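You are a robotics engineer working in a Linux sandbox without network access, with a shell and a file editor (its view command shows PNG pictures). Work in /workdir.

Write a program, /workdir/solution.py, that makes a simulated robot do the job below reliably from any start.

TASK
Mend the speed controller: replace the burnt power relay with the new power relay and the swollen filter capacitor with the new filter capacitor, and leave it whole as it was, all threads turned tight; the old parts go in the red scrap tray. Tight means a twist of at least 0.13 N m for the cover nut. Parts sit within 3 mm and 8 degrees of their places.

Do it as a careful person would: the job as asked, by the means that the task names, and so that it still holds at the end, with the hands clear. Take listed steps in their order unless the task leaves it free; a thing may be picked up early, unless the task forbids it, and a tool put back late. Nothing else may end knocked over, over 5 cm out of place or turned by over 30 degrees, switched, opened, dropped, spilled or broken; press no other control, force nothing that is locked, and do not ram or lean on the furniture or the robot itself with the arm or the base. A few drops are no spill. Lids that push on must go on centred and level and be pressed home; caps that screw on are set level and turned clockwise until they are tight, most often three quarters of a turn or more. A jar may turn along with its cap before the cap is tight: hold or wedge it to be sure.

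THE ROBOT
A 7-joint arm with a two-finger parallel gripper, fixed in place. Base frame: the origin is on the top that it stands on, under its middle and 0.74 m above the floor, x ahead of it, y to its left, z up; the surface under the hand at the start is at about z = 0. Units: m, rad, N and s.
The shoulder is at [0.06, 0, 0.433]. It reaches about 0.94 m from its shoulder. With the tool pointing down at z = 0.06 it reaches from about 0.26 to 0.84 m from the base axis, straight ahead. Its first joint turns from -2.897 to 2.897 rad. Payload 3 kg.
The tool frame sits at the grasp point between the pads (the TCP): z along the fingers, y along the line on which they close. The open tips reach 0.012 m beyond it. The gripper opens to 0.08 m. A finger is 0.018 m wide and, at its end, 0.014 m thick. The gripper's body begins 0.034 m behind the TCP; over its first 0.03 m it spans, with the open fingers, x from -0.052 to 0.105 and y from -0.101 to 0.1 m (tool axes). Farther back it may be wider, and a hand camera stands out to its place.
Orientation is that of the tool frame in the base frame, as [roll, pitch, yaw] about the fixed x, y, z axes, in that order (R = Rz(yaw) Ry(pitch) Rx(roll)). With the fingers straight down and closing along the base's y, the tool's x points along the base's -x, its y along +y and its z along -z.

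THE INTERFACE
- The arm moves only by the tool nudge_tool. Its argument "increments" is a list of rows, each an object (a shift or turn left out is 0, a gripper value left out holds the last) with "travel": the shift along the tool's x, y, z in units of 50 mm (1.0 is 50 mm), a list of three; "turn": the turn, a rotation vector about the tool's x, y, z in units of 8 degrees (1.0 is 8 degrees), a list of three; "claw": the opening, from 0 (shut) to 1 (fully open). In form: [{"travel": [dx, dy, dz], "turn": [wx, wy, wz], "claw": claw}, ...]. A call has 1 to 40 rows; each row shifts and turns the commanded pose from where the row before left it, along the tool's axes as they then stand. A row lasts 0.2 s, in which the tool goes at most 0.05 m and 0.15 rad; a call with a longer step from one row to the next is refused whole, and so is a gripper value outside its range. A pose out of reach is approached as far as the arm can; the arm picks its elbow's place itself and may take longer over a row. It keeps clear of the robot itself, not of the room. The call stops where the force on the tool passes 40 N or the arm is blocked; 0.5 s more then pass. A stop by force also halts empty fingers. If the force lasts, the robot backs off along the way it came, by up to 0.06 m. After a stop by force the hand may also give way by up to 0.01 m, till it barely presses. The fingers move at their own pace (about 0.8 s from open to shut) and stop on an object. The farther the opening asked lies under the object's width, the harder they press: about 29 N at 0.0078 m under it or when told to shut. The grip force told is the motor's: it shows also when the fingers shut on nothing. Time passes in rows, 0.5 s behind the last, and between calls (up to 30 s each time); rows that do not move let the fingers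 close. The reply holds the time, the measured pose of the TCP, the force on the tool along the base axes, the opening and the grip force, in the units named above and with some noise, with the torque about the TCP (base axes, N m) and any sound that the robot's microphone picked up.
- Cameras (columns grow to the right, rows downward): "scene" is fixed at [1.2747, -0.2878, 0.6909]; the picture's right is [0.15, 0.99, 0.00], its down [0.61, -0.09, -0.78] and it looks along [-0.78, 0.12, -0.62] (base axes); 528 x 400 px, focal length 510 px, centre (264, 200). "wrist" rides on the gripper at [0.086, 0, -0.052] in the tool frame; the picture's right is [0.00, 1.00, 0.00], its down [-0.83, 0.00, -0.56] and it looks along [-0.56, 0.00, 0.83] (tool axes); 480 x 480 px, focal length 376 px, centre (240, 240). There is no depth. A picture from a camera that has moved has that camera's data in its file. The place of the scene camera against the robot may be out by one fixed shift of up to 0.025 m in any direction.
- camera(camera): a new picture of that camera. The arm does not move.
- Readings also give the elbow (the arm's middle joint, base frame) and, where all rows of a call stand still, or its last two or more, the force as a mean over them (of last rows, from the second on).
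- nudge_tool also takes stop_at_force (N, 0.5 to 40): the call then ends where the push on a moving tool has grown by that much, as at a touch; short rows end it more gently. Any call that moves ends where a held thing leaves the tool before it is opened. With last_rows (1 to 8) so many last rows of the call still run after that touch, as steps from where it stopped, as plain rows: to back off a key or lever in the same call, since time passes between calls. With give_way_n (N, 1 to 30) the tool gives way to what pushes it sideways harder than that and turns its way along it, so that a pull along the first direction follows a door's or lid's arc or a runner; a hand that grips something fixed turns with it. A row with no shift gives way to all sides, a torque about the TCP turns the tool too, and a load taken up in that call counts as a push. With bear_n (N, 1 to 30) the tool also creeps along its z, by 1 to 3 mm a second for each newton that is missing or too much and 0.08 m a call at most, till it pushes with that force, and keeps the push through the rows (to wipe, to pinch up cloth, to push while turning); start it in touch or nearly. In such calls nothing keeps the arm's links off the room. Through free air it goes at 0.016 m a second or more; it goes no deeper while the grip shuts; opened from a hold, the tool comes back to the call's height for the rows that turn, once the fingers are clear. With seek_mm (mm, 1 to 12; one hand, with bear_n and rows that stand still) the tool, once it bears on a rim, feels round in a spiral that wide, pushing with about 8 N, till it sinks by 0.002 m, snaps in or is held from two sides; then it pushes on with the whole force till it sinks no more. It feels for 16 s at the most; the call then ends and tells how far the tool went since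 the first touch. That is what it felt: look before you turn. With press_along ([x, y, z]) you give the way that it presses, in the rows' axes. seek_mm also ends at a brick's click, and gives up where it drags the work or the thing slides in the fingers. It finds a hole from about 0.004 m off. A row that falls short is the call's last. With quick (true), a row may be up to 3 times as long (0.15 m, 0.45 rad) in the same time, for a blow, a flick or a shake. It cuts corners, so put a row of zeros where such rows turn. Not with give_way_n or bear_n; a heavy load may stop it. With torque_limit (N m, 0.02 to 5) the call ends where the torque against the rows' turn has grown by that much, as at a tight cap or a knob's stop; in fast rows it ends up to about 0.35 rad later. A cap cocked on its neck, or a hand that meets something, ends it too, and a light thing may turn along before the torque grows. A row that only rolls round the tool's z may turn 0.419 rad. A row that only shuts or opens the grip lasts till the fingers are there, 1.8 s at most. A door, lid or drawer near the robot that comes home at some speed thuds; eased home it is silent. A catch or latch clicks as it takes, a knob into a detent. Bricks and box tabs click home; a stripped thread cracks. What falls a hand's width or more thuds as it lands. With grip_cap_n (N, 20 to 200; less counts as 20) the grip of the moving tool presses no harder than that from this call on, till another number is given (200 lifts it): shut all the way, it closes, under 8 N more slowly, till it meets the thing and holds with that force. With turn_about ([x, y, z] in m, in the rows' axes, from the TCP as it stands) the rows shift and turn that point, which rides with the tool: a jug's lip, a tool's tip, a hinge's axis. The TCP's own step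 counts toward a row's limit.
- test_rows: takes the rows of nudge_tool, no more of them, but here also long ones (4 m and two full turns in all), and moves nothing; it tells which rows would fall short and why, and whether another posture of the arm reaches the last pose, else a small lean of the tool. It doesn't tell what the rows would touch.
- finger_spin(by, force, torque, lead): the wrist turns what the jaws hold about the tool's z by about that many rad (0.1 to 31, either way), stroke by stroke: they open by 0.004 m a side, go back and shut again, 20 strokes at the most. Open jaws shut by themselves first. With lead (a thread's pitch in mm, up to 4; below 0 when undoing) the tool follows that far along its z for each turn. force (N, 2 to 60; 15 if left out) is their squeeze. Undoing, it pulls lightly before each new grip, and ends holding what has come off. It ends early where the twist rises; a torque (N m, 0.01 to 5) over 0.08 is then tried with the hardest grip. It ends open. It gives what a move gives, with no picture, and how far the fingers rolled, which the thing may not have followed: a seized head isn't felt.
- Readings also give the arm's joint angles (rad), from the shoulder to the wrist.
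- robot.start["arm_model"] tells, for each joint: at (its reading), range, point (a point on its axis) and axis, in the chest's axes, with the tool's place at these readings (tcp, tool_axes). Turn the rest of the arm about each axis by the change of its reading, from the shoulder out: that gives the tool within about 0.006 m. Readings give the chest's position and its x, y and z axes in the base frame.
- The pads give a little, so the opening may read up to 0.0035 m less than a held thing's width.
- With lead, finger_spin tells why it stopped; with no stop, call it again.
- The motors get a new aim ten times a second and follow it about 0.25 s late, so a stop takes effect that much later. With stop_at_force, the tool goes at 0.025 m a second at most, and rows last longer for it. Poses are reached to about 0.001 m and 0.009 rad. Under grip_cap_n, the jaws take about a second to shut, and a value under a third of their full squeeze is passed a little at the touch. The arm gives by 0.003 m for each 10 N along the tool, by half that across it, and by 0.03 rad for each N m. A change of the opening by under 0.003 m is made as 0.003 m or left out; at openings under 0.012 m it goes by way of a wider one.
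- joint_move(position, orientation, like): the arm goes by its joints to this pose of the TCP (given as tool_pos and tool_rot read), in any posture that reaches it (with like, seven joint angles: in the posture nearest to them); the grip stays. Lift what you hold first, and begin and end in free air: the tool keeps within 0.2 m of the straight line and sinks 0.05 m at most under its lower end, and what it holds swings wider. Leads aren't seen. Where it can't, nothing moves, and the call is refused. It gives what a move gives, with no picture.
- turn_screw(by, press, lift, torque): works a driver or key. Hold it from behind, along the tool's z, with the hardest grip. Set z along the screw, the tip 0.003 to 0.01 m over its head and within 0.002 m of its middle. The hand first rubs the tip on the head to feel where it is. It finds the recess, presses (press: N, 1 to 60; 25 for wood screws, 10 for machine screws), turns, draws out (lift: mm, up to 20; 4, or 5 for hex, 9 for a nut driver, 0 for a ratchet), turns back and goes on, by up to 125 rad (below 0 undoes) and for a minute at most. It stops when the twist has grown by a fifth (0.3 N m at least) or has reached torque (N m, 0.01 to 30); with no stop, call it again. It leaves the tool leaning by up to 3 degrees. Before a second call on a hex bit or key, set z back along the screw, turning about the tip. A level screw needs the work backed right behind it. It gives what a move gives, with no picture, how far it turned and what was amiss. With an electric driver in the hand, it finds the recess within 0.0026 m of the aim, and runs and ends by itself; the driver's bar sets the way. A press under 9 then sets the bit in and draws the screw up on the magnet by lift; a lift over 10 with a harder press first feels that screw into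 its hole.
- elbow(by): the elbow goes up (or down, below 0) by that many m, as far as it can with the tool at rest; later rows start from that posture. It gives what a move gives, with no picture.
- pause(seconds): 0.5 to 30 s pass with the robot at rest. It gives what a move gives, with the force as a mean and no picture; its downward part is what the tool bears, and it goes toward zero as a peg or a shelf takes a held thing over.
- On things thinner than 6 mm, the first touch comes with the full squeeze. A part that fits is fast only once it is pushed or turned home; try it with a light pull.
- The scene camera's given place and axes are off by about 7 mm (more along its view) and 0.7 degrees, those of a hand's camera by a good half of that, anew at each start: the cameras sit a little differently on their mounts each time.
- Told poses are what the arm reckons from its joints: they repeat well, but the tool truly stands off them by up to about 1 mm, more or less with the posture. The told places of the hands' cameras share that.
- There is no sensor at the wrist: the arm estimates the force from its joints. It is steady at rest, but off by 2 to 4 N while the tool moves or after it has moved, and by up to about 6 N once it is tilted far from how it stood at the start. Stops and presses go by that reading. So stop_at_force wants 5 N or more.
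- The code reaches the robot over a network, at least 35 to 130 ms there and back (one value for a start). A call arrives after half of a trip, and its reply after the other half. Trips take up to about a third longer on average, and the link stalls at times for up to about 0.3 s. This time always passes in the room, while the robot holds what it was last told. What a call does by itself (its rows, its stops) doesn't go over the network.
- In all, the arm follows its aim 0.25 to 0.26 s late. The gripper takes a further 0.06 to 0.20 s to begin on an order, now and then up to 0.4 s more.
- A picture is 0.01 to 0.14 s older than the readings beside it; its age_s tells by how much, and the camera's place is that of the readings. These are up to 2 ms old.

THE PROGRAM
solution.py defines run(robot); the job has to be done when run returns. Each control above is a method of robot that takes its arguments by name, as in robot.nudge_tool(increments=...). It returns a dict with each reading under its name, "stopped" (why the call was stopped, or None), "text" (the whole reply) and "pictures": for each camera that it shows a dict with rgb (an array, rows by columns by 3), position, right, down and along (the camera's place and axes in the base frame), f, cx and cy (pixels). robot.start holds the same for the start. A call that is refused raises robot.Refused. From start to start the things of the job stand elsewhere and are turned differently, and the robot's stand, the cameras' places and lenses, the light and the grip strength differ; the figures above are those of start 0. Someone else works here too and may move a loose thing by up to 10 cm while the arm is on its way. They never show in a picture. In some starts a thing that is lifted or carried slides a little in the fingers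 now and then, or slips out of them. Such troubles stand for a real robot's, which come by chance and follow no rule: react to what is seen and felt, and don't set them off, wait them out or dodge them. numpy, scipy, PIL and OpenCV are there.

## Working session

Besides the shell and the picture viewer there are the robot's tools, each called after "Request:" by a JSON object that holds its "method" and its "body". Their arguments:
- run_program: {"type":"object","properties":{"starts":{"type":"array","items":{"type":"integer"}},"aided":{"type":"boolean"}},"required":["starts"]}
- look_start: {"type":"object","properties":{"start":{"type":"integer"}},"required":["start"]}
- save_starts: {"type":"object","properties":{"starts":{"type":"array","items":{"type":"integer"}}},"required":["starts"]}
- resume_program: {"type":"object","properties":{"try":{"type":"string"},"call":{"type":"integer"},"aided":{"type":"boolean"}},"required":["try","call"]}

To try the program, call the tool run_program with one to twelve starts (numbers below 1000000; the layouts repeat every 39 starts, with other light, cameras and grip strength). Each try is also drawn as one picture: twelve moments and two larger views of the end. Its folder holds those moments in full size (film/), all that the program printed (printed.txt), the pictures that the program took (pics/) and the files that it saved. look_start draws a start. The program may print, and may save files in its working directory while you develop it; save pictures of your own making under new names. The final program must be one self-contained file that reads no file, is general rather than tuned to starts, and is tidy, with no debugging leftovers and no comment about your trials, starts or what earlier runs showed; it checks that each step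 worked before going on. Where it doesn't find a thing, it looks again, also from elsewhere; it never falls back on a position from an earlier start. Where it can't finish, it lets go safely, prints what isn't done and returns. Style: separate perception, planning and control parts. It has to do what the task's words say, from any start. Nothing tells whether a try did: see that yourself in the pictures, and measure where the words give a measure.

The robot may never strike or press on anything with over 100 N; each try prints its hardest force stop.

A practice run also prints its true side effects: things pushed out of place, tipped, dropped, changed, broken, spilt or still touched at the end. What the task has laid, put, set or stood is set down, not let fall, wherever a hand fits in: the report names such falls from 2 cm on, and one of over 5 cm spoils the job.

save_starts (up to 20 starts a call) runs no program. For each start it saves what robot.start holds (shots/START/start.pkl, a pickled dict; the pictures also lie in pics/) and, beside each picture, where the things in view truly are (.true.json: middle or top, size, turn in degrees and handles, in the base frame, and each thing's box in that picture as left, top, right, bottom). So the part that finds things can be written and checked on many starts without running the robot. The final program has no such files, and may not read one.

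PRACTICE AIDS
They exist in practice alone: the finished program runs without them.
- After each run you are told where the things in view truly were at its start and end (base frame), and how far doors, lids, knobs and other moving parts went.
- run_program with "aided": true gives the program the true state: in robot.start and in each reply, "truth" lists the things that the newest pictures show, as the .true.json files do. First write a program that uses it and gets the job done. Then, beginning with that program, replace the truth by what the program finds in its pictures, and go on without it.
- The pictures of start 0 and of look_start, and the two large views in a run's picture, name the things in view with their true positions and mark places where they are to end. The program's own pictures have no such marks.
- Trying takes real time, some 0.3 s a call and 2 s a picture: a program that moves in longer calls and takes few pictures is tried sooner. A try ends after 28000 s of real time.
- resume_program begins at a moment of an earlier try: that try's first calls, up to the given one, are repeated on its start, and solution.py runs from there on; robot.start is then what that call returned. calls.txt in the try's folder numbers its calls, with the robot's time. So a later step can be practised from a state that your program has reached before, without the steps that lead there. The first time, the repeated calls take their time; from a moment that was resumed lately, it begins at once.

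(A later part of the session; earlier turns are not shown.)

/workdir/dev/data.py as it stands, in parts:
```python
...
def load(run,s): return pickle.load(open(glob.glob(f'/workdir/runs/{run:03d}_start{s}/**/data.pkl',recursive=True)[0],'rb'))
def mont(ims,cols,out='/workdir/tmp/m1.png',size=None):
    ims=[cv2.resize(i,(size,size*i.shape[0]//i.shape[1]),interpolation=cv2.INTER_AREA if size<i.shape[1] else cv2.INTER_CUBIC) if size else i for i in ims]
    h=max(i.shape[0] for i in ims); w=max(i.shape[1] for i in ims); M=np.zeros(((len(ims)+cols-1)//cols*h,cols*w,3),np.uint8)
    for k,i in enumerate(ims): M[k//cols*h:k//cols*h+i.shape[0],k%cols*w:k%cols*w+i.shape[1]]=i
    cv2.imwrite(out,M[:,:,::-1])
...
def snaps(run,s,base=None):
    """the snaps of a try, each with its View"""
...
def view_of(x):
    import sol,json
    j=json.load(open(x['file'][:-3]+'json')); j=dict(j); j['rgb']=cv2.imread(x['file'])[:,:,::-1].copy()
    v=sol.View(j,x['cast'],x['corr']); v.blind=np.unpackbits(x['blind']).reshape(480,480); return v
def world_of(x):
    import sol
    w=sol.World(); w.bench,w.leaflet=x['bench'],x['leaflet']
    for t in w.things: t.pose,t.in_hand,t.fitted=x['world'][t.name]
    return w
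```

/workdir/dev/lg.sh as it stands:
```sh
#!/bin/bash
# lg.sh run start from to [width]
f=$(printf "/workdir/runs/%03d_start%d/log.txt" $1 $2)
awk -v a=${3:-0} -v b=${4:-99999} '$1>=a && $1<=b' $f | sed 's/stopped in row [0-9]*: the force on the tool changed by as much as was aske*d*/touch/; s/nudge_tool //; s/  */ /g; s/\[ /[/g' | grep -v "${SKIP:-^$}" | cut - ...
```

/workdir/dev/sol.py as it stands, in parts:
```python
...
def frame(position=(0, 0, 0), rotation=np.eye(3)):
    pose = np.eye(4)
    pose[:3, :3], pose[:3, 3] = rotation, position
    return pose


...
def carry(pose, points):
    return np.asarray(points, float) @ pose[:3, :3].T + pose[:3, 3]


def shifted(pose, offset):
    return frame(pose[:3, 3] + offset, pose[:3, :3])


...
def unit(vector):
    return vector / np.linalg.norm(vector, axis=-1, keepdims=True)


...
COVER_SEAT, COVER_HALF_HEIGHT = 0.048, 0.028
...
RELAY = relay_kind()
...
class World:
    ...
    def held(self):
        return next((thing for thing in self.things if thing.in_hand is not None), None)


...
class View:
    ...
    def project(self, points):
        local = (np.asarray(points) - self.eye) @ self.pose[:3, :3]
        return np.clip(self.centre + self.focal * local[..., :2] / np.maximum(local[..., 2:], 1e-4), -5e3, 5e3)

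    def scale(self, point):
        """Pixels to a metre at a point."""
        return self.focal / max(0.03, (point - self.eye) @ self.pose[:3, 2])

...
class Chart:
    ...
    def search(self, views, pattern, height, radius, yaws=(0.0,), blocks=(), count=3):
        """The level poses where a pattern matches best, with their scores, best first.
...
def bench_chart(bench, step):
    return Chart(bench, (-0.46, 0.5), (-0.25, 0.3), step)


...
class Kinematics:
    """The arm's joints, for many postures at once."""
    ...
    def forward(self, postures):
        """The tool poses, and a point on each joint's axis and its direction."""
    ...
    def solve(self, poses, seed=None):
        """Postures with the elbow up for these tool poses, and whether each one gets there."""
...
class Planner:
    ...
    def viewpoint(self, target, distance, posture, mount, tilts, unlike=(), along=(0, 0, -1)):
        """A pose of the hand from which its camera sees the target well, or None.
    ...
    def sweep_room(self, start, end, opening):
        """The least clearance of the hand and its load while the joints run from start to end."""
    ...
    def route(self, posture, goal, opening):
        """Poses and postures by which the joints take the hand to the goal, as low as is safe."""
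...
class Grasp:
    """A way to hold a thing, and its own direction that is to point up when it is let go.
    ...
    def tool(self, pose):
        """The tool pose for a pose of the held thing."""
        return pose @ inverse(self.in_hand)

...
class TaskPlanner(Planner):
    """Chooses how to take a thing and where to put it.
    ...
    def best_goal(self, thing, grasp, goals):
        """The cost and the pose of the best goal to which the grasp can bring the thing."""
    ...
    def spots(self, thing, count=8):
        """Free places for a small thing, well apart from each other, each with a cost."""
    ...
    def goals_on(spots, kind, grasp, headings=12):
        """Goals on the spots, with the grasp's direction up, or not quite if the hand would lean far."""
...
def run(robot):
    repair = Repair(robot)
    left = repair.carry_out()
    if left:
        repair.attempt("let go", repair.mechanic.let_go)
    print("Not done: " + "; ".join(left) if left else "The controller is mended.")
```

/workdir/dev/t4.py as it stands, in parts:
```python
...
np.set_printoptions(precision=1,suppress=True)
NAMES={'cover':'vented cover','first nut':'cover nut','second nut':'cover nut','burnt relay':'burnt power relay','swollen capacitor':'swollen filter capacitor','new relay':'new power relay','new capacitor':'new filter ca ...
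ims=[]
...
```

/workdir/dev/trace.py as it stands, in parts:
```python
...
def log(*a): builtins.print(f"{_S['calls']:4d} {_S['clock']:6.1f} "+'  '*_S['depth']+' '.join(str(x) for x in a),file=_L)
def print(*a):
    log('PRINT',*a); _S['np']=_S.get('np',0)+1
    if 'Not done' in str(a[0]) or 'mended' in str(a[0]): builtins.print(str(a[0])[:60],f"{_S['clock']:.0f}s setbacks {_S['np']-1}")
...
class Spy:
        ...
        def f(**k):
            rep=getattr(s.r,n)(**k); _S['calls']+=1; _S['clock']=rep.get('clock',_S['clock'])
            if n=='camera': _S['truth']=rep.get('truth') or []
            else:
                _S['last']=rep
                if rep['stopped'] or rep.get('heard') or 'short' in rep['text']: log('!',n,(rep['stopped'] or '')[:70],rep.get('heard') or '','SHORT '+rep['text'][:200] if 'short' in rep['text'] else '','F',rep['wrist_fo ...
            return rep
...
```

```bash
cd /workdir && cat > dev/sb.sh <<'E'
#!/bin/bash
# sb.sh run: setbacks of all starts of a run
for d in $(ls -d /workdir/runs/$(printf %03d $1)_start* | sort -V); do echo "== ${d##*_}"; grep -E 'PRINT|Traceback' $d/log.txt | sed 's/  */ /g; s/PRINT //' | awk '{k=$0; sub(/^ ?[0-9]+ [0-9.]+ /,"",k); if(k==p){n++}else{if(p!="")print c" "substr(p,1,110)(n>1?" x"n:""); p=k;n=1;c=$1}} END{print c" "substr(p,1,60)(n>1?" x"n:"")}' | grep -v 'is mended'; done
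E
chmod +x dev/sb.sh; dev/sb.sh 21
```

```text
== start0
846 check the bench: the swollen capacitor is nowhere to be seen x7
1569 Not done: check the bench
== start1
296 fit the new relay: the new relay is not where it was x7
455 Not done: fit the new relay; scrap the swollen capacitor; fi
== start2
397 fit the new capacitor: the arm was stopped on its way (the held thing left the tool; the commanded pose is now
398 the new capacitor slipped out of the fingers
437 fit the new capacitor: the new capacitor is nowhere to be seen x6
635 Not done: fit the new capacitor; put the cover back; tighten
== start3
955 check the bench: the swollen capacitor is nowhere to be seen x7
1678 Not done: check the bench
== start4
149 take off the second nut: the second nut slipped out of the fingers
283 fit the new relay: a move was refused (it found no way there; nothing moved)
581 tighten the first nut: there is no free way for the arm
621 tighten the first nut: a move was refused (it found no way there; nothing moved)
641 tighten the first nut: the arm was stopped on its way (the held thing left the tool; the commanded pose is now
642 the first nut slipped out of the fingers
681 tighten the first nut: the first nut is nowhere to be seen x4
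801 Not done: tighten the first nut; tighten the second nut; che
== start5
148 take off the second nut: the arm was stopped on its way (the held thing left the tool; the commanded pose is n
149 the second nut slipped out of the fingers
531 put the cover back: the arm was stopped on its way (the held thing left the tool; the commanded pose is now th
532 the cover slipped out of the fingers
776 tighten the second nut: the arm was stopped on its way (the held thing left the tool; the commanded pose is no
777 the second nut slipped out of the fingers
1041 check the bench: the swollen capacitor is nowhere to be seen x7
1764 Not done: check the bench
== start6
270 fit the new relay: a move was refused (it found no way there; nothing moved) x2
891 check the bench: the swollen capacitor is nowhere to be seen x7
1614 Not done: check the bench
== start7
879 check the bench: the swollen capacitor is nowhere to be seen x7
1602 Not done: check the bench
== start8
199 take off the second nut: the arm was stopped on its way (the held thing left the tool; the commanded pose is n
200 the second nut slipped out of the fingers
774 tighten the second nut: the second nut is nowhere to be seen x5
1296 check the bench: the swollen capacitor is nowhere to be seen x7
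2019 Not done: check the bench
== start9
554 tighten the first nut: the arm was stopped on its way (the held thing left the tool; the commanded pose is now
555 the first nut slipped out of the fingers
591 tighten the first nut: the first nut is nowhere to be seen x3
708 tighten the first nut: the hand finds no way to move the first nut x3
735 Not done: tighten the first nut; tighten the second nut; che
== start10
176 take off the cover: there is no free way for the arm
546 put the cover back: there is no free way for the arm
550 put the cover back: a move was refused (it found no way there; nothing moved) x6
574 let go: a move was refused (it found no way there; nothing moved) x7
598 Not done: put the cover back; tighten the first nut; tighten
== start11
824 check the bench: the swollen capacitor is nowhere to be seen x7
1547 Not done: check the bench
```

```bash
cd /workdir && export SKIP='stroke|take_stock'; dev/lg.sh 21 10 160 200 170; dev/lg.sh 21 10 515 556 170; echo; dev/lg.sh 21 6 255 290 170; echo;  dev/lg.sh 21 4 270 290; dev/lg.sh 21 4 555 645
```

```text
 165 308.0 take_stock scrap tray [189.7 34.8 19. ] up0 yaw-0 err[1. 0.1 0. ] t0 | first nut [259.6 -90.3 14.5] up0 yaw-105 err[0. 0.9 -0.5] t0 | second nut [80.4 -169.5 6
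 165 308.0 pick cover
 169 317.8 recheck cover [-0.3 -0.4 48. ] up0 yaw0 err[0.2 0.6 0. ] t0 m0.97
 172 323.2 lower left -0.1 off[0.3 0.1] F[-0.7 -2.1 2.3]
 173 324.4 grip o0.04 f25.9 tilt0 askew0 planned[-0.4 -0.2 42. ]
 176 328.2 measure_load [-2. 0.5 42.1] pitch1.1 m0.76 cover [1.7 -0.1 118.9] up1 yaw-0 err[0. -0.9 -0.1] t0
 176 328.2 put_down
 176 328.2 PRINT take off the cover: there is no free way for the arm
 176 328.2 let_go
 180 331.2 measure_load [-2. 0.5 42.1] pitch1.2 m0.76 cover [1.7 -0.1 118.9] up1 yaw-0 err[0. -1. -0.1] t0
 189 339.1 take_stock scrap tray [189.7 34.8 19. ] up0 yaw-0 err[1. 0.1 0. ] t0 | first nut [259.6 -90.3 14.5] up0 yaw-105 err[0. 0.9 -0.5] t0 | second nut [80.4 -169.5 6
 189 339.1 put_down
 192 344.1 measure_load [-2.1 0.5 42.1] pitch1.0 m0.78 cover [359.8 -80. 63.4] up0 yaw90 err[0.6 -0.4 -0.6] t1
 194 348.1 ! touch F [0.3, -1.1, -1.6] z 0.0703 o 0.04
 194 348.1 lower left -0.2 off[-0.4 0.7] F[0.3 -1.1 -1.6]
 195 349.3 release [360. -81.1 70.5] up179 yaw-90
 196 350.7 inspect cover
 520 790.8 take_stock cover [359.8 -81.8 28. ] up0 yaw90 err[0.3 0.9 0. ] t0 | scrap tray [189.7 34.8 19. ] up0 yaw-0 | first nut [259.6 -90.3 14.5] up0 yaw-105 err[0. 0.
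 520 790.8 refit_cover
 526 801.3 measure_fixture [-0.8 -0.7 31.5] up0 yaw0 moved [0.1 1.1 -0.5] m0.88
 526 801.3 take_upright cover
 526 801.3 inspect cover
 535 812.6 = cover [360.6 -81.2 28. ] up0 yaw90 err[0.3 0.9 0. ] t0
 535 812.6 pick cover
 539 816.6 recheck cover [360.4 -80.8 28. ] up0 yaw90 err[0.7 0.9 0. ] t0 m0.9
 542 821.8 lower left 0.3 off[0.1 -0.2] F[2. -2.3 -0.2]
 543 823.2 grip o0.04 f26.2 tilt-0 askew0 planned[0.1 0.5 42.2]
 546 825.9 measure_load [-1.4 0.5 42.1] pitch1.0 m0.75 cover [359.8 -79.2 63. ] up1 yaw90 err[1.2 -0.8 -0. ] t0
 546 825.9 PRINT put the cover back: there is no free way for the arm
 546 825.9 let_go
 550 829.6 measure_load [-2.3 0.6 42.5] pitch2.3 m0.77 cover [360.1 -78.7 117.3] up2 yaw90 err[1.2 -1.2 -0.7] t0
 550 829.6 PRINT put the cover back: a move was refused (it found no way there; nothing moved)
 550 829.6 let_go
 554 832.7 measure_load [-2.6 0.6 42.6] pitch2.7 m0.72 cover [360. -78.3 117.5] up3 yaw90 err[1.5 -1.4 -0.5] t0
 554 832.7 PRINT put the cover back: a move was refused (it found no way there; nothing moved)
 554 832.7 let_go

 256 428.4 = new relay [121.4 -88.9 18. ] up90 yaw74 err[-1. -0.9 -0. ] t90
 256 428.4 lay_better new relay
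 256 428.4 pick new relay
 262 439.7 recheck new relay [121.7 -88.8 18. ] up90 yaw75 err[-1.3 -0.7 -0. ] t90 m1.0
 265 444.7 lower left -0.9 off[-0.4 0.2] F[2.1 0.3 1. ]
 266 445.9 grip o0.0277 f24.0 tilt-30 askew0 planned[-0.1 0.2 7.2]
 269 448.4 measure_load [0.9 -0.7 7.3] pitch60.1 m0.98 new relay [122.9 -88.6 52.7] up90 yaw75 err[-1.3 -0. -1.3] t90
 269 448.4 put_down
 270 450.0 PRINT fit the new relay: a move was refused (it found no way there; nothing moved)
 270 450.0 let_go
 274 453.3 measure_load [1. -0.6 7.3] pitch60.0 m0.99 new relay [123.4 -88.9 153.6] up90 yaw75 err[-1.4 -0.5 -0.4] t90
 283 461.9 take_stock cover [379.9 -119.4 28. ] up0 yaw70 err[-0.5 -0.8 -0. ] t0 | scrap tray [189.7 34.8 19. ] up0 yaw-0 err[-0.7 -1.3 0. ] t0 | first nut [179.8 -169.8 
 283 461.9 put_down
 283 461.9 PRINT fit the new relay: a move was refused (it found no way there; nothing moved)
 283 461.9 let_go
 287 465.3 measure_load [1.7 -0.6 6.9] pitch60.1 m0.99 new relay [-114.8 39.9 306.1] up26 yaw-25 err[0.4 0.2 0.1] t26

 272 454.3 = new relay [-140.2 -89.3 18. ] up90 yaw22 err[0.6 0.8 0. ] t90
 272 454.3 lay_better new relay
 272 454.3 pick new relay
 276 462.0 recheck new relay [-140.3 -88.8 18. ] up90 yaw22 err[1.1 0.5 0. ] t90 m1.0
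 279 467.1 lower left -0.7 off[-0.1 -0.2] F[-0.8 1.1 3.1]
 280 469.4 grip o0.0277 f26.8 tilt50 askew0 planned[-1.5 -0.3 7.7]
 283 472.0 measure_load [-0.6 0.5 7.2] pitch-43.3 m0.84 new relay [-140.5 -87.8 53.8] up93 yaw22 err[0.9 -1.1 0.8] t90
 283 472.0 put_down
 283 472.0 PRINT fit the new relay: a move was refused (it found no way there; nothing moved)
 283 472.0 let_go
 287 476.4 measure_load [-0.4 0.5 7.1] pitch-44.0 m0.85 new relay [-140.6 -88.1 129.6] up94 yaw22 err[0.7 -0.8 1.6] t90
 556 836.6 measure_load [-2.4 0.2 16.4] pitch151.2 m0.58 first nut [179.6 -89.7 53.2] up98 yaw1 err[-1. 0.9 -3.8] t79
 558 840.6 lower left -4.6 off[-0.6 0.3] F[-0.8 0. 6.7]
 559 841.8 release [178.8 -102. 26.7] up126 yaw86
 560 843.2 inspect first nut
 570 856.0 = first nut [177.4 -90.4 19. ] up90 yaw-6 err[0.1 -0.1 -0. ] t90
 570 856.0 lay_better first nut
 570 856.0 pick first nut
 574 863.9 recheck first nut [177.6 -90.2 19. ] up90 yaw-7 err[0.1 -0.4 -0. ] t90 m0.79
 577 869.0 lower left -0.7 off[0.4 -0.4] F[0.6 1.4 3.3]
 578 871.3 grip o0.0209 f26.8 tilt50 askew0 planned[2.4 0.2 11.4]
 581 873.9 measure_load [3.6 0.4 10.3] pitch-39.6 m0.57 first nut [178.1 -90.4 55.3] up90 yaw-7 err[-0.4 0.4 2.3] t90
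 581 873.9 put_down
 581 873.9 PRINT tighten the first nut: there is no free way for the arm
 581 873.9 let_go
 585 878.3 measure_load [3.9 0.3 10. ] pitch-38.8 m0.62 first nut [178. -90. 130.9] up89 yaw-7 err[-0.1 0.2 2.9] t90
 594 886.2 take_stock scrap tray [190. 35.5 19. ] up0 yaw0 | second nut [-20.6 -169.8 6.5] up0 yaw135 err[0.1 0.1 -0.5] t0 | burnt relay [160.3 35.3 2
 603 897.7 take_stock scrap tray [190. 35.5 19. ] up0 yaw0 err[0.1 -0.1 0. ] t0 | second nut [-20.6 -169.8 6.5] up0 yaw135 err[0.1 0.1 -0.5] t0 | burn
 612 906.4 take_stock scrap tray [190. 35.5 19. ] up0 yaw0 err[0.1 -0.1 0. ] t0 | second nut [-20.6 -169.8 6.5] up0 yaw135 err[0.1 0.1 -0.5] t0 | burn
 621 922.0 take_stock scrap tray [190. 35.5 19. ] up0 yaw0 err[0.1 -0.1 0. ] t0 | second nut [-20.6 -169.8 6.5] up0 yaw135 err[0.1 0.1 -0.5] t0 | burn
 621 922.0 put_down
 621 922.0 PRINT tighten the first nut: a move was refused (it found no way there; nothing moved)
 621 922.0 let_go
 625 925.5 measure_load [1.1 0.3 15.8] pitch-40.1 m0.72 first nut [118. -18.2 273. ] up30 yaw86 err[-0.8 -1.1 0. ] t28
 634 935.7 take_stock scrap tray [190. 35.5 19. ] up0 yaw0 err[0.1 -0.1 0. ] t0 | second nut [-20.6 -169.8 6.5] up0 yaw135 err[0.1 0.1 -0.5] t0 | burn
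 641 946.6 ! joint_move the held thing left the tool; the commanded pose is now the measured o thud F [-0.1, -0.4, -1.2] z 0.2369 o 0.0007
 641 946.6 PRINT tighten the first nut: the arm was stopped on its way (the held thing left the tool; the commanded pose is now the measured one)
 641 946.6 let_go
 642 947.6 PRINT the first nut slipped out of the fingers
 644 949.6 start_nut first nut
 644 949.6 strokes tilt0 span3.6
 644 949.6 take_upright first nut
 644 949.6 inspect first nut
```

```bash
cd /workdir/dev && cat >> data.py <<'E'
def rebuild(run,s,call):
    """world, planner, snap at the last snap up to that call"""
    import sol
    d=f'/workdir/runs/{run:03d}_start{s}'
    x=[x for x in snaps(run,s) if x['call']<=call][-1]
    st=pickle.load(open(sorted(glob.glob(d+'/state*.pkl'),key=lambda f:int(f.split('state')[-1][:-4]))[1],'rb'))
    w=world_of(x); w.chart=sol.bench_chart(w.bench,0.003); w.bare_table=st['w']['bare_table']
    return w,sol.TaskPlanner(sol.Kinematics(st['start']),w),x,st
E
cat > t6.py <<'E'
from data import *
from sol import *
np.set_printoptions(precision=3,suppress=True,linewidth=150)
def show(P,q0,q1,op):
    qs=np.linspace(q0,q1,21); ps=P.kinematics.forward(qs)[0][:,:3,3]
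    d=unit(ps[-1]-ps[0]); dev=np.linalg.norm(np.cross(ps-ps[0],d),axis=1).max()
    print('  from',ps[0],q0,'\n  to  ',ps[-1],q1,'dev',round(dev,3),'sink',round(min(ps[0,2],ps[-1,2])-ps[:,2].min(),3),'room',round(P.sweep_room(q0,q1,op),4))
def go(P,x,goal):
    q=P.kinematics.solve([x['tool']])[0][0]
    try:
        for pose,q1 in P.route(q,goal,x['opening']): show(P,q,q1,x['opening']); q=q1
    except Setback as e:
        print(e); show(P,q,P.kinematics.solve([goal])[0][0],x['opening'])
w,P,x,st=rebuild(21,10,550); q=P.kinematics.solve([x['tool']])[0][0]
print('10 survey'); go(P,x,P.viewpoint(carry(w.bench,(0.28,-0.03,0.01)),0.4,q,st['mount']@st['corr'],(17,26,34)))
w,P,x,st=rebuild(21,10,546); g=Grasp(w.cover.in_hand,0.04,Z)
print('10 seat'); go(P,x,shifted(g.tool(w.bench@frame((0,0,COVER_SEAT))),0.075*Z))
for s,c in ((6,269),(6,283),(4,283),(4,581),(4,621)):
    w,P,x,st=rebuild(21,s,c); L=w.held(); 
    up=unit(np.round(L.in_hand[:3,:3].T@np.array([0,0,0])+Z))
    g=Grasp(L.in_hand,0.028 if L.kind is RELAY else 0.022,Z)
    cost,goal=P.best_goal(L,g,P.goals_on(P.spots(L),L.kind,g))
    print(s,c,L.name,cost); go(P,x,shifted(g.tool(goal),0.035*Z))
E
python3 t6.py
```

```text
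10 survey
  from [0.025 0.401 0.16 ] [ 1.143  0.251  0.425  2.683 -0.411  0.252 -3.548] 
  to   [0.119 0.435 0.331] [ 1.437 -0.265 -0.     2.758 -0.034  0.353 -3.072] dev 0.017 sink 0.0 room 0.018
10 seat
there is no free way for the arm
  from [0.025 0.401 0.105] [ 1.333  0.437  0.187  2.611 -0.64   0.128 -3.364] 
  to   [0.336 0.599 0.165] [ 1.139  0.704  0.     1.762  0.006  0.676 -2.799] dev 0.03 sink 0.0 room -0.0113
6 269 new relay 2.2220238674674824
  from [ 0.642 -0.184  0.06 ] [ 0.334  0.995 -0.568  2.061 -0.042 -0.082  1.15 ] 
  to   [ 0.642 -0.184  0.135] [ 0.382  0.793 -0.64   2.162 -0.153  0.003  1.168] dev 0.002 sink 0.0 room 0.018
  from [ 0.642 -0.184  0.135] [ 0.382  0.793 -0.64   2.162 -0.153  0.003  1.168] 
  to   [ 0.649 -0.183  0.135] [-0.084  0.912  0.     1.546 -0.845  1.315 -0.634] dev 0.064 sink 0.056 room 0.018
  from [ 0.649 -0.183  0.135] [-0.084  0.912  0.     1.546 -0.845  1.315 -0.634] 
  to   [ 0.649 -0.183  0.063] [-0.082  1.081 -0.008  1.436 -0.854  1.271 -0.592] dev 0.001 sink 0.0 room 0.018
6 283 new relay 2.1223782617478824
  from [ 0.716 -0.448  0.311] [-0.678  0.774  0.003  1.332  0.7    0.83   1.689] 
  to   [ 0.648 -0.182  0.062] [-0.081  1.081 -0.008  1.439 -0.854  1.268 -0.582] dev 0.027 sink 0.0 room 0.018
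4 283 new relay 2.2481218355168573
  from [0.616 0.514 0.059] [ 0.891  1.237 -0.019  1.168 -1.2    0.886 -0.974] 
  to   [0.614 0.513 0.064] [ 0.825  1.118 -0.09   1.378 -0.976  0.391  1.672] dev 0.005 sink 0.005 room 0.0005
4 581 first nut 1.0650828470553466
there is no free way for the arm
  from [0.388 0.297 0.059] [ 1.     0.732 -0.022  2.185 -1.086  0.947 -0.27 ] 
  to   [0.375 0.275 0.062] [ 1.855  0.942 -0.686  2.54   0.425 -0.014  1.466] dev 0.091 sink 0.061 room -1.012
4 621 first nut 1.041659167924721
  from [0.488 0.281 0.289] [ 0.587  0.178 -0.     2.204 -0.025  0.934 -3.231] 
  to   [0.377 0.273 0.061] [ 1.816  0.921 -0.669  2.543  0.422 -0.03   1.445] dev 0.05 sink 0.012 room 0.005
```

```bash
cd /workdir/dev && cat > slides.py <<'E'
import re,sys,glob,numpy as np
run=int(sys.argv[1])
for d in sorted(glob.glob(f'/workdir/runs/{run:03d}_start*'),key=lambda d:int(d.split('start')[-1])):
    prev=None; out=[]; n=0
    for l in open(d+'/log.txt'):
        m=re.match(r'\s*(\d+)\s+(\S+)\s+(.*)',l)
        if not m: continue
        c,t,r=m.groups()
        if r.startswith('grip'):
            prev=np.array(re.search(r'planned\[(.*?)\]',r).group(1).split(),float); f=re.search(r' f(\S+)',r).group(1); t0=float(t); n+=1
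        if r.startswith('unscrew'): prev=None; t0=float(t); n+=1
        if r.startswith('measure_load'):
            v=np.array(re.search(r'\[(.*?)\]',r).group(1).split(),float); nm=re.search(r' m\S+ ([a-z ]+) \[',r).group(1)
            if prev is None: t0=float(t)
            elif np.linalg.norm(v-prev)>2.8: out.append(f"{c} {nm} slid{(v-prev).round(1)} {float(t)-t0:.0f}s")
            prev=v
        if 'left the tool' in r and r.startswith('!'): out.append(f"{c} OUT {nm} {r.split()[1]} z{re.search(r' z (\S+)',r).group(1)} {float(t)-t0:.0f}s")
        elif 'slipped' in r and not (out and 'OUT' in out[-1]): out.append(f"{c} OUT? {nm} {float(t)-t0:.0f}s")
    print(d.split('_')[-1],f'f{f} n{n}',' | '.join(out))
E
python3 slides.py 21; python3 slides.py 20; python3 -c "
from data import *
w,P,x,st=rebuild(21,10,550); print(np.array(st['start']['arm_model']['range']).T)"
```

```text
start0 f29.2 n13 242 new relay slid[ 5.2  0.3 -0.9] 2s | 380 new capacitor slid[-2.   0.4  2.1] 2s
start1 f24.0 n4 
start2 f23.3 n9 179 cover slid[-0.7 -0.1  4. ] 10s | 266 new relay slid[ 3.2  0.5 -1.6] 3s | 397 OUT new capacitor joint_move z0.0547 6s
start3 f35.0 n14 
start4 f26.8 n13 149 OUT second nut nudge_tool z0.0256 6s | 519 cover slid[-1.1 -0.1  6.4] 8s | 551 first nut slid[-2.1  1.2  2.9] 3s | 625 first nut slid[-2.8  0.   5.8] 54s | 641 OUT first nut joint_move z0.2369 75s
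start5 f26.5 n16 148 OUT second nut joint_move z0.0963 2s | 194 cover slid[5.1 0.3 0.8] 10s | 531 OUT cover joint_move z0.17 6s | 776 OUT second nut joint_move z0.051 6s
start6 f24.4 n14 332 new relay slid[0.1 0.1 3.8] 11s | 547 cover slid[ 0.4 -0.1  5.3] 8s
start7 f28.8 n13 
start8 f32.7 n15 199 OUT second nut joint_move z0.0884 3s
start9 f31.3 n11 328 new relay slid[-0.1  0.1  3.2] 15s | 554 OUT first nut joint_move z0.0774 6s
start10 f26.2 n12 
start11 f30.5 n12 
start13 f29.7 n12 246 cover slid[-2.4 -0.5  6.1] 16s | 441 new relay slid[-2.1 -0.1 -2.8] 34s | 660 OUT new relay nudge_tool z0.0956 14s
start27 f25.0 n10 171 OUT cover joint_move z0.132 5s
[[-2.86234 -1.72788 -2.86234  0.10472 -2.86234 -0.57596 -3.64774]
 [ 2.86234  1.72788  2.86234  3.03687  2.86234  3.12414  2.07694]]
```

```bash
cd /workdir/dev && cat >> data.py <<'E'
NAMES={'cover':'vented cover','first nut':'cover nut','second nut':'cover nut','burnt relay':'burnt power relay','swollen capacitor':'swollen filter capacitor','new relay':'new power relay','new capacitor':'new filter capacitor','scrap tray':'scrap tray'}
def patch(x,point,half=0.025,size=200,label=None,v=None):
    v=v or view_of(x); point=np.array(point); r=int(half*v.scale(point)); u=np.int32(v.project(point))
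    if (u<0).any() or (u>479).any(): return None
    c=cv2.resize(cv2.copyMakeBorder(np.uint8(np.clip(v.rgb,0,255)),r,r,r,r,0)[u[1]:u[1]+2*r,u[0]:u[0]+2*r],(size,size),interpolation=cv2.INTER_CUBIC)
    cv2.putText(c,str(label if label is not None else x['call']),(2,12),0,0.45,(255,255,0),1); return c
E
cat > t7.py <<'E'
from data import *
ims=[]
for s,lo,hi in ((4,535,586),(5,150,185),(9,556,600),(8,200,230)):
  k=0
  for x in snaps(21,s):
    if lo<=x['call']<=hi:
        v=view_of(x)
        for t in x['truth']:
            if t['name']=='cover nut' and t['tilt']>20 and np.linalg.norm(v.eye-t['centre'])<0.3 and k<(12 if s==4 else 4):
                c=patch(x,t['centre'],0.02,200,f"{s}/{x['call']} t{t['tilt']}",v)
                if c is not None: ims.append(c); k+=1
mont(ims,6)
E
python3 t7.py
```

```text
(no output)
```

View /workdir/tmp/m1.png

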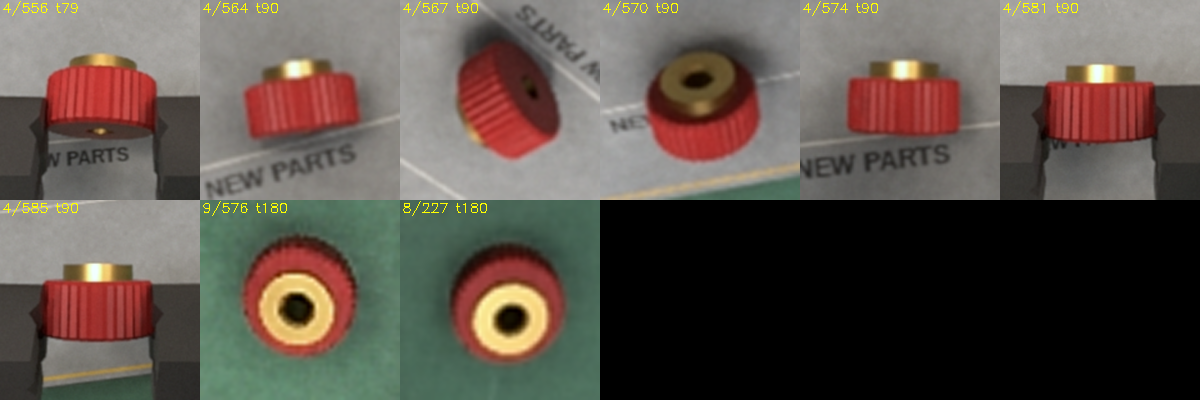

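```bash
cd /workdir/dev && cat > t7.py <<'E'
from data import *
ims=[]
for s,lo,hi,nm,n,dist in ((0,800,850,'swollen filter capacitor',3,0.5),(3,900,960,'swollen filter capacitor',3,0.5),(7,850,900,'swollen filter capacitor',3,0.5),(11,790,850,'swollen filter capacitor',3,0.5),(1,280,300,'new power relay',6,0.5),(2,397,440,'new filter capacitor',6,0.5)):
  k=0
  for x in snaps(21,s):
    if lo<=x['call']<=hi:
        v=view_of(x)
        for t in x['truth']:
            if t['name']==nm and np.linalg.norm(v.eye-t['centre'])<dist and k<n:
                c=patch(x,t['centre'],0.04,200,f"{s}/{x['call']} t{t['tilt']}",v)
                if c is not None: ims.append(c); k+=1
mont(ims,6)
E
python3 t7.py; cd ..; SKIP='stroke' dev/lg.sh 21 1 280 320 330;  SKIP='stroke' dev/lg.sh 21 2 385 412 150
```

```text
 280 494.6 ! touch F [1.2, -0.4, 0.4] z 0.0358 o 0.0195
 280 494.6 lower left -0.5 off[0.9 -0. ] F[1.2 -0.4 0.4]
 281 495.8 release [174.6 -11.5 35.5] up179 yaw15
 282 497.1 STEP fit the new relay
 282 497.1 plug_in new relay
 282 497.1 take_upright new relay
 282 497.1 inspect new relay
 292 511.9 = new relay [31.6 -142.2 15.2] up110 yaw-13 err[0.4 -0.1 0.2] t107
 292 511.9 lay_better new relay
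 292 511.9 pick new relay
 296 519.6 PRINT fit the new relay: the new relay is not where it was
 296 519.6 let_go
 299 523.7 plug_in new relay
 299 523.7 take_upright new relay
 299 523.7 inspect new relay
 309 533.1 take_stock cover [430.3 -90. 28. ] up0 yaw-90 err[0.2 0.1 0. ] t0 | scrap tray [204.1 -10.6 19. ] up0 yaw1 err[0.2 -1.4 0. ] t0 | first nut [139.6 -169.7 6.5] up0 yaw-105 err[1. -1.6 -0.5] t0 | second nut [340.3 10.4 6.5] up0 yaw135 err[0.5 1.4 -0.5] t0 | burnt relay [173.7 -11.5 26. ] up0 yaw15 err[1.5 -1.1 0. ] t0 |
 318 546.3 = new relay [31.5 -141.7 15.5] up110 yaw-13 err[0.2 -0.4 0.5] t107
 318 546.3 lay_better new relay
 318 546.3 pick new relay
 385 608.2 = new capacitor [238.3 -115. 19. ] up90 yaw-53 err[0.3 -0.2 -0. ] t90
 385 608.2 lay_better new capacitor
 385 608.2 pick new capacitor
 389 613.6 recheck new capacitor [238.1 -115.7 19. ] up90 yaw-53 err[0.5 0.5 -0. ] t90 m0.76
 392 618.8 lower left -0.2 off[0.4 0.4] F[0.5 2.1 0. ]
 393 620.2 grip o0.0211 f23.3 tilt-30 askew0 planned[-0.4 -0. 6.9]
 396 622.9 measure_load [-1.2 0.4 8. ] pitch59.7 m0.92 new capacitor [239.5 -114.2 53.1] up90 yaw-54 err[0. -1. -0.9] t89
 396 622.9 put_down
 397 626.3 ! joint_move the held thing left the tool; the commanded pose is now the measured o F [-0.4, 1.0, 0.3] z 0.0547 o 0.0
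 397 626.3 PRINT fit the new capacitor: the arm was stopped on its way (the held thing left the tool; the commanded pose is now the measured one)
 397 626.3 let_go
 398 627.3 PRINT the new capacitor slipped out of the fingers
 400 630.6 plug_in new capacitor
 400 630.6 take_upright new capacitor
 400 630.6 inspect new capacitor
 410 640.3 take_stock cover [419.1 -100.5 28. ] up0 yaw-89 err[0.4 1.9 0. ] t0 | scrap tray [183.4 45.4 19. ] up0 yaw45 err[0.6 0.5 0. ] t0 | first nu
```

View /workdir/tmp/m1.png

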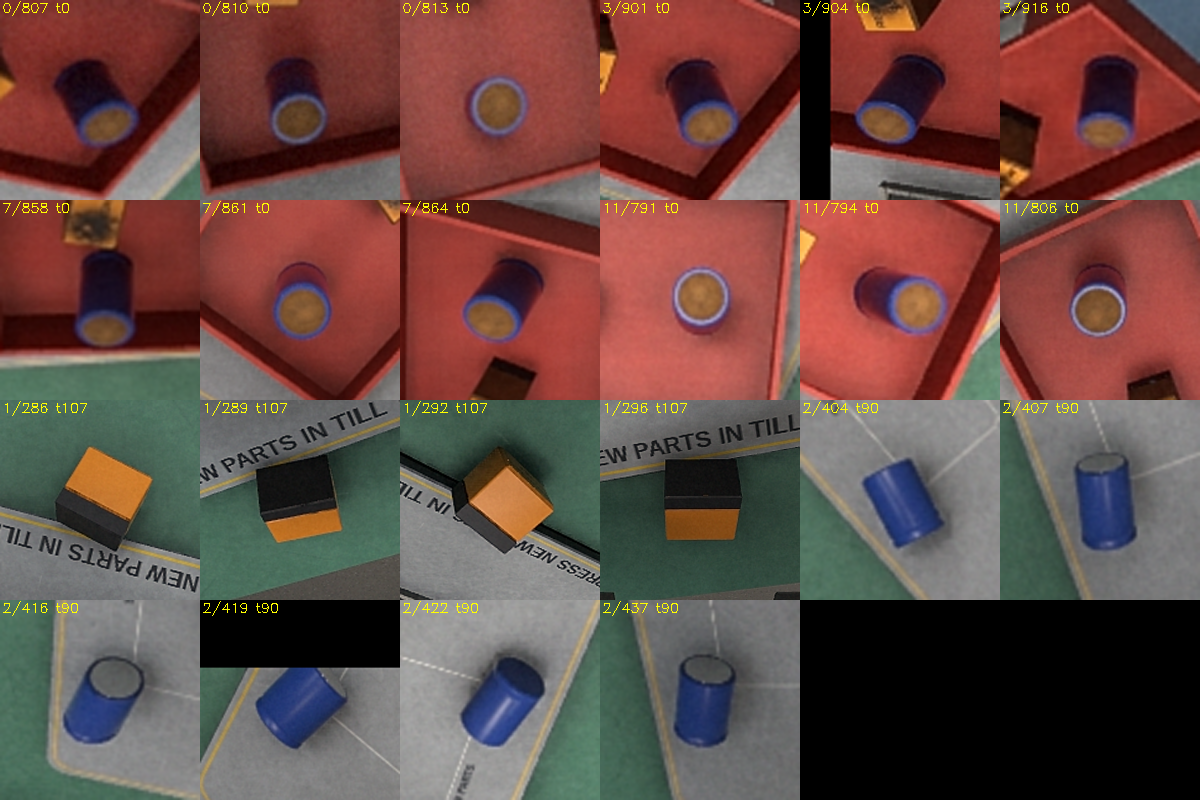

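```bash
cd /workdir; grep -E '^ *410 ' runs/021_start2/log.txt | tr '|' '\n' | sed 's/  */ /g' | tail -2; export SKIP='take_stock'; dev/lg.sh 21 11 520 700 140 | sed -n '1,75p'; for s in 0 3 5 6 7 8 11; do grep -E 'mean_twist|strokes' runs/021_start$s/log.txt | awk '{printf "%s %s ", $4, $5}'; echo; done
```

```text
 swollen capacitor [ 230.7 -104.3 19. ] up90 yaw-104 
 new capacitor LOST
 522 776.5 lower left 0.2 off[-0.1 0.4] F[1. -1.3 1.4]
 524 779.1 ! touch F [1.0, -1.1, 0.7] z 0.096 o 0.0208
 524 779.1 lower left 0.8 off[-0.4 0.4] F[1. -1.1 0.7]
 526 783.1 tighten first nut
 529 791.2 stroke -3.6 off[0.2 -0.1 -0.1] F[2.9 0.1 0.3] T0.13 o0.0206
 532 799.6 stroke -3.6 off[0.2 -0.1 0.2] F[2.8 2.7 -0.8] T0.1 o0.0208
 535 807.7 stroke -3.6 off[0.2 -0.1 -0.6] F[1.2 1.9 -2. ] T0.11 o0.0208
 538 815.9 stroke -3.6 off[0.1 -0.2 -1. ] F[-0.3 1.4 -0.9] T0.25 o0.0211
 541 824.9 stroke -3.6 off[-0.1 0.1 -1.3] F[1.5 -0.2 -0.4] T0.32 o0.0211
 544 833.9 stroke -3.6 off[0.1 -0.1 -1. ] F[-3. -1.8 -2.2] T0.12 o0.0213
 547 842.9 stroke -3.6 off[0.1 -0.2 -0.8] F[0.8 1.2 -4.7] T0.24 o0.0211
 550 851.7 stroke -3.6 off[0.1 0.2 -1. ] F[2.1 -0.7 -0.9] T0.27 o0.021
 553 860.0 stroke -3.6 off[-0.1 -0.4 -0.4] F[1.1 -0.7 0.1] T0.16 o0.0206
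 556 868.0 stroke -3.6 off[0. 0. -0.2] F[0. 1.4 -2. ] T0.45 o0.0208
 559 876.1 stroke -3.6 off[0.5 -0.5 0. ] F[2.7 -0.3 -0.7] T0.3 o0.0208
 562 883.1 stroke -1.8 off[-0.8 -0.4 -0.4] F[-1.5 -1.2 -0.8] T0.36 o0.0211
 578 895.2 mean_twist 0.344
 596 909.2 mean_twist 0.074
 597 910.7 STEP tighten the second nut
 597 910.7 start_nut second nut
 597 910.7 strokes tilt0 span3.6
 597 910.7 take_upright second nut
 597 910.7 inspect second nut
 607 923.5 = second nut [280.9 -169.6 6.5] up0 yaw135 err[-0.2 -0.4 -0.5] t0
 607 923.5 pick second nut
 611 927.9 recheck second nut [280.6 -169.7 6.5] up0 yaw135 err[-0.1 -0.1 -0.5] t0 m1.0
 614 932.9 lower left 0.6 off[-0.6 0. ] F[0.5 -0.1 -1.2]
 615 934.5 grip o0.021 f30.5 tilt-0 askew0 planned[-0. 0.6 8.2]
 618 937.0 measure_load [0.2 0. 8.3] pitch0.2 m0.90 second nut [281.1 -169.6 40.5] up0 yaw135 err[-0.3 -0.5 -0.5] t0
 624 951.7 measure_fixture [-63.5 0.1 81. ] up0 yaw-0 moved [-0.3 -0.5 -2. ] m0.93
 626 952.5 measure_load [0.3 0. 8.2] pitch0.6 m0.91 second nut [-63.3 0.2 147.9] up1 yaw23 err[0.2 0. -0.1] t0
 629 957.3 lower left -0.4 off[0.6 0. ] F[0.5 -0.4 0.9]
 633 962.2 ! touch F [1.4, 0.1, -0.4] z 0.0953 o 0.021
 633 962.2 lower left 1.1 off[0.3 0.1] F[1.4 0.1 -0.4]
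 635 966.1 tighten second nut
 638 974.2 stroke -3.6 off[-0.1 0.5 -0.1] F[0.6 1.2 -1.5] T0.31 o0.021
 641 983.2 stroke -3.6 off[0. 0.2 -1.3] F[0.8 3. 0. ] T0.17 o0.0211
 644 992.1 stroke -3.6 off[-0.1 0.3 -0.2] F[4.1 4.1 -0.9] T0.17 o0.0211
 647 1000.9 stroke -3.6 off[0.3 -0.1 -0.2] F[-0.8 0. -1.6] T0.05 o0.021
 650 1009.7 stroke -3.6 off[0.2 0.1 -0.1] F[0.6 -3.2 -0.3] T0.3 o0.0208
 653 1017.8 stroke -3.6 off[0.3 -0.1 -0. ] F[0.7 0.6 -1. ] T0.08 o0.0206
 656 1026.0 stroke -3.6 off[0.3 -0.2 -0.1] F[-2. -2.5 0.8] T0.05 o0.0206
 659 1034.8 stroke -3.6 off[0.2 0. -1.1] F[-0.3 0.1 -3. ] T0.04 o0.021
 662 1043.9 stroke -3.6 off[0.8 -0.6 -1.3] F[3.7 2.8 -0.9] T0.1 o0.0211
 665 1052.2 stroke -3.6 off[-0.1 0.8 -0.3] F[1.1 0. 0.2] T0.22 o0.0211
 668 1060.6 stroke -3.6 off[-0.3 0.8 0.2] F[2.9 1.3 -2.3] T0.38 o0.0211
 671 1067.6 stroke -1.8 off[0.1 -0.7 -0.1] F[-0.4 -0.4 -3.2] T0.36 o0.0208
 687 1079.8 mean_twist 0.479
tilt0 span3.6 tilt0 span3.6 tilt0 span3.6 0.105  -0.079  tilt0 span3.6 0.128  -0.055  
tilt0 span3.6 tilt0 span3.6 tilt0 span3.6 0.222  0.106  0.306  -0.001  tilt0 span3.6 0.242  0.121  0.320  0.062  
tilt0 span3.6 tilt0 span3.6 tilt0 span3.6 0.242  0.002  tilt0 span3.6 tilt0 span3.6 0.212  0.005  
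tilt0 span3.6 tilt0 span3.6 tilt0 span3.6 0.096  -0.092  tilt0 span3.6 0.092  -0.135  
tilt0 span3.6 tilt0 span3.6 tilt0 span3.6 0.119  0.001  0.185  -0.004  tilt0 span3.6 0.171  -0.002  
tilt0 span3.6 tilt-14 span1.6 tilt0 span3.6 0.168  -0.061  tilt-14 span1.6 tilt-14 span1.6 tilt-14 span1.6 tilt-14 span1.6 tilt-14 span1.6 tilt-14 span1.6 0.081  -0.133  
tilt0 span3.6 tilt0 span3.6 tilt0 span3.6 0.344  0.074  tilt0 span3.6 0.479  0.091  
```

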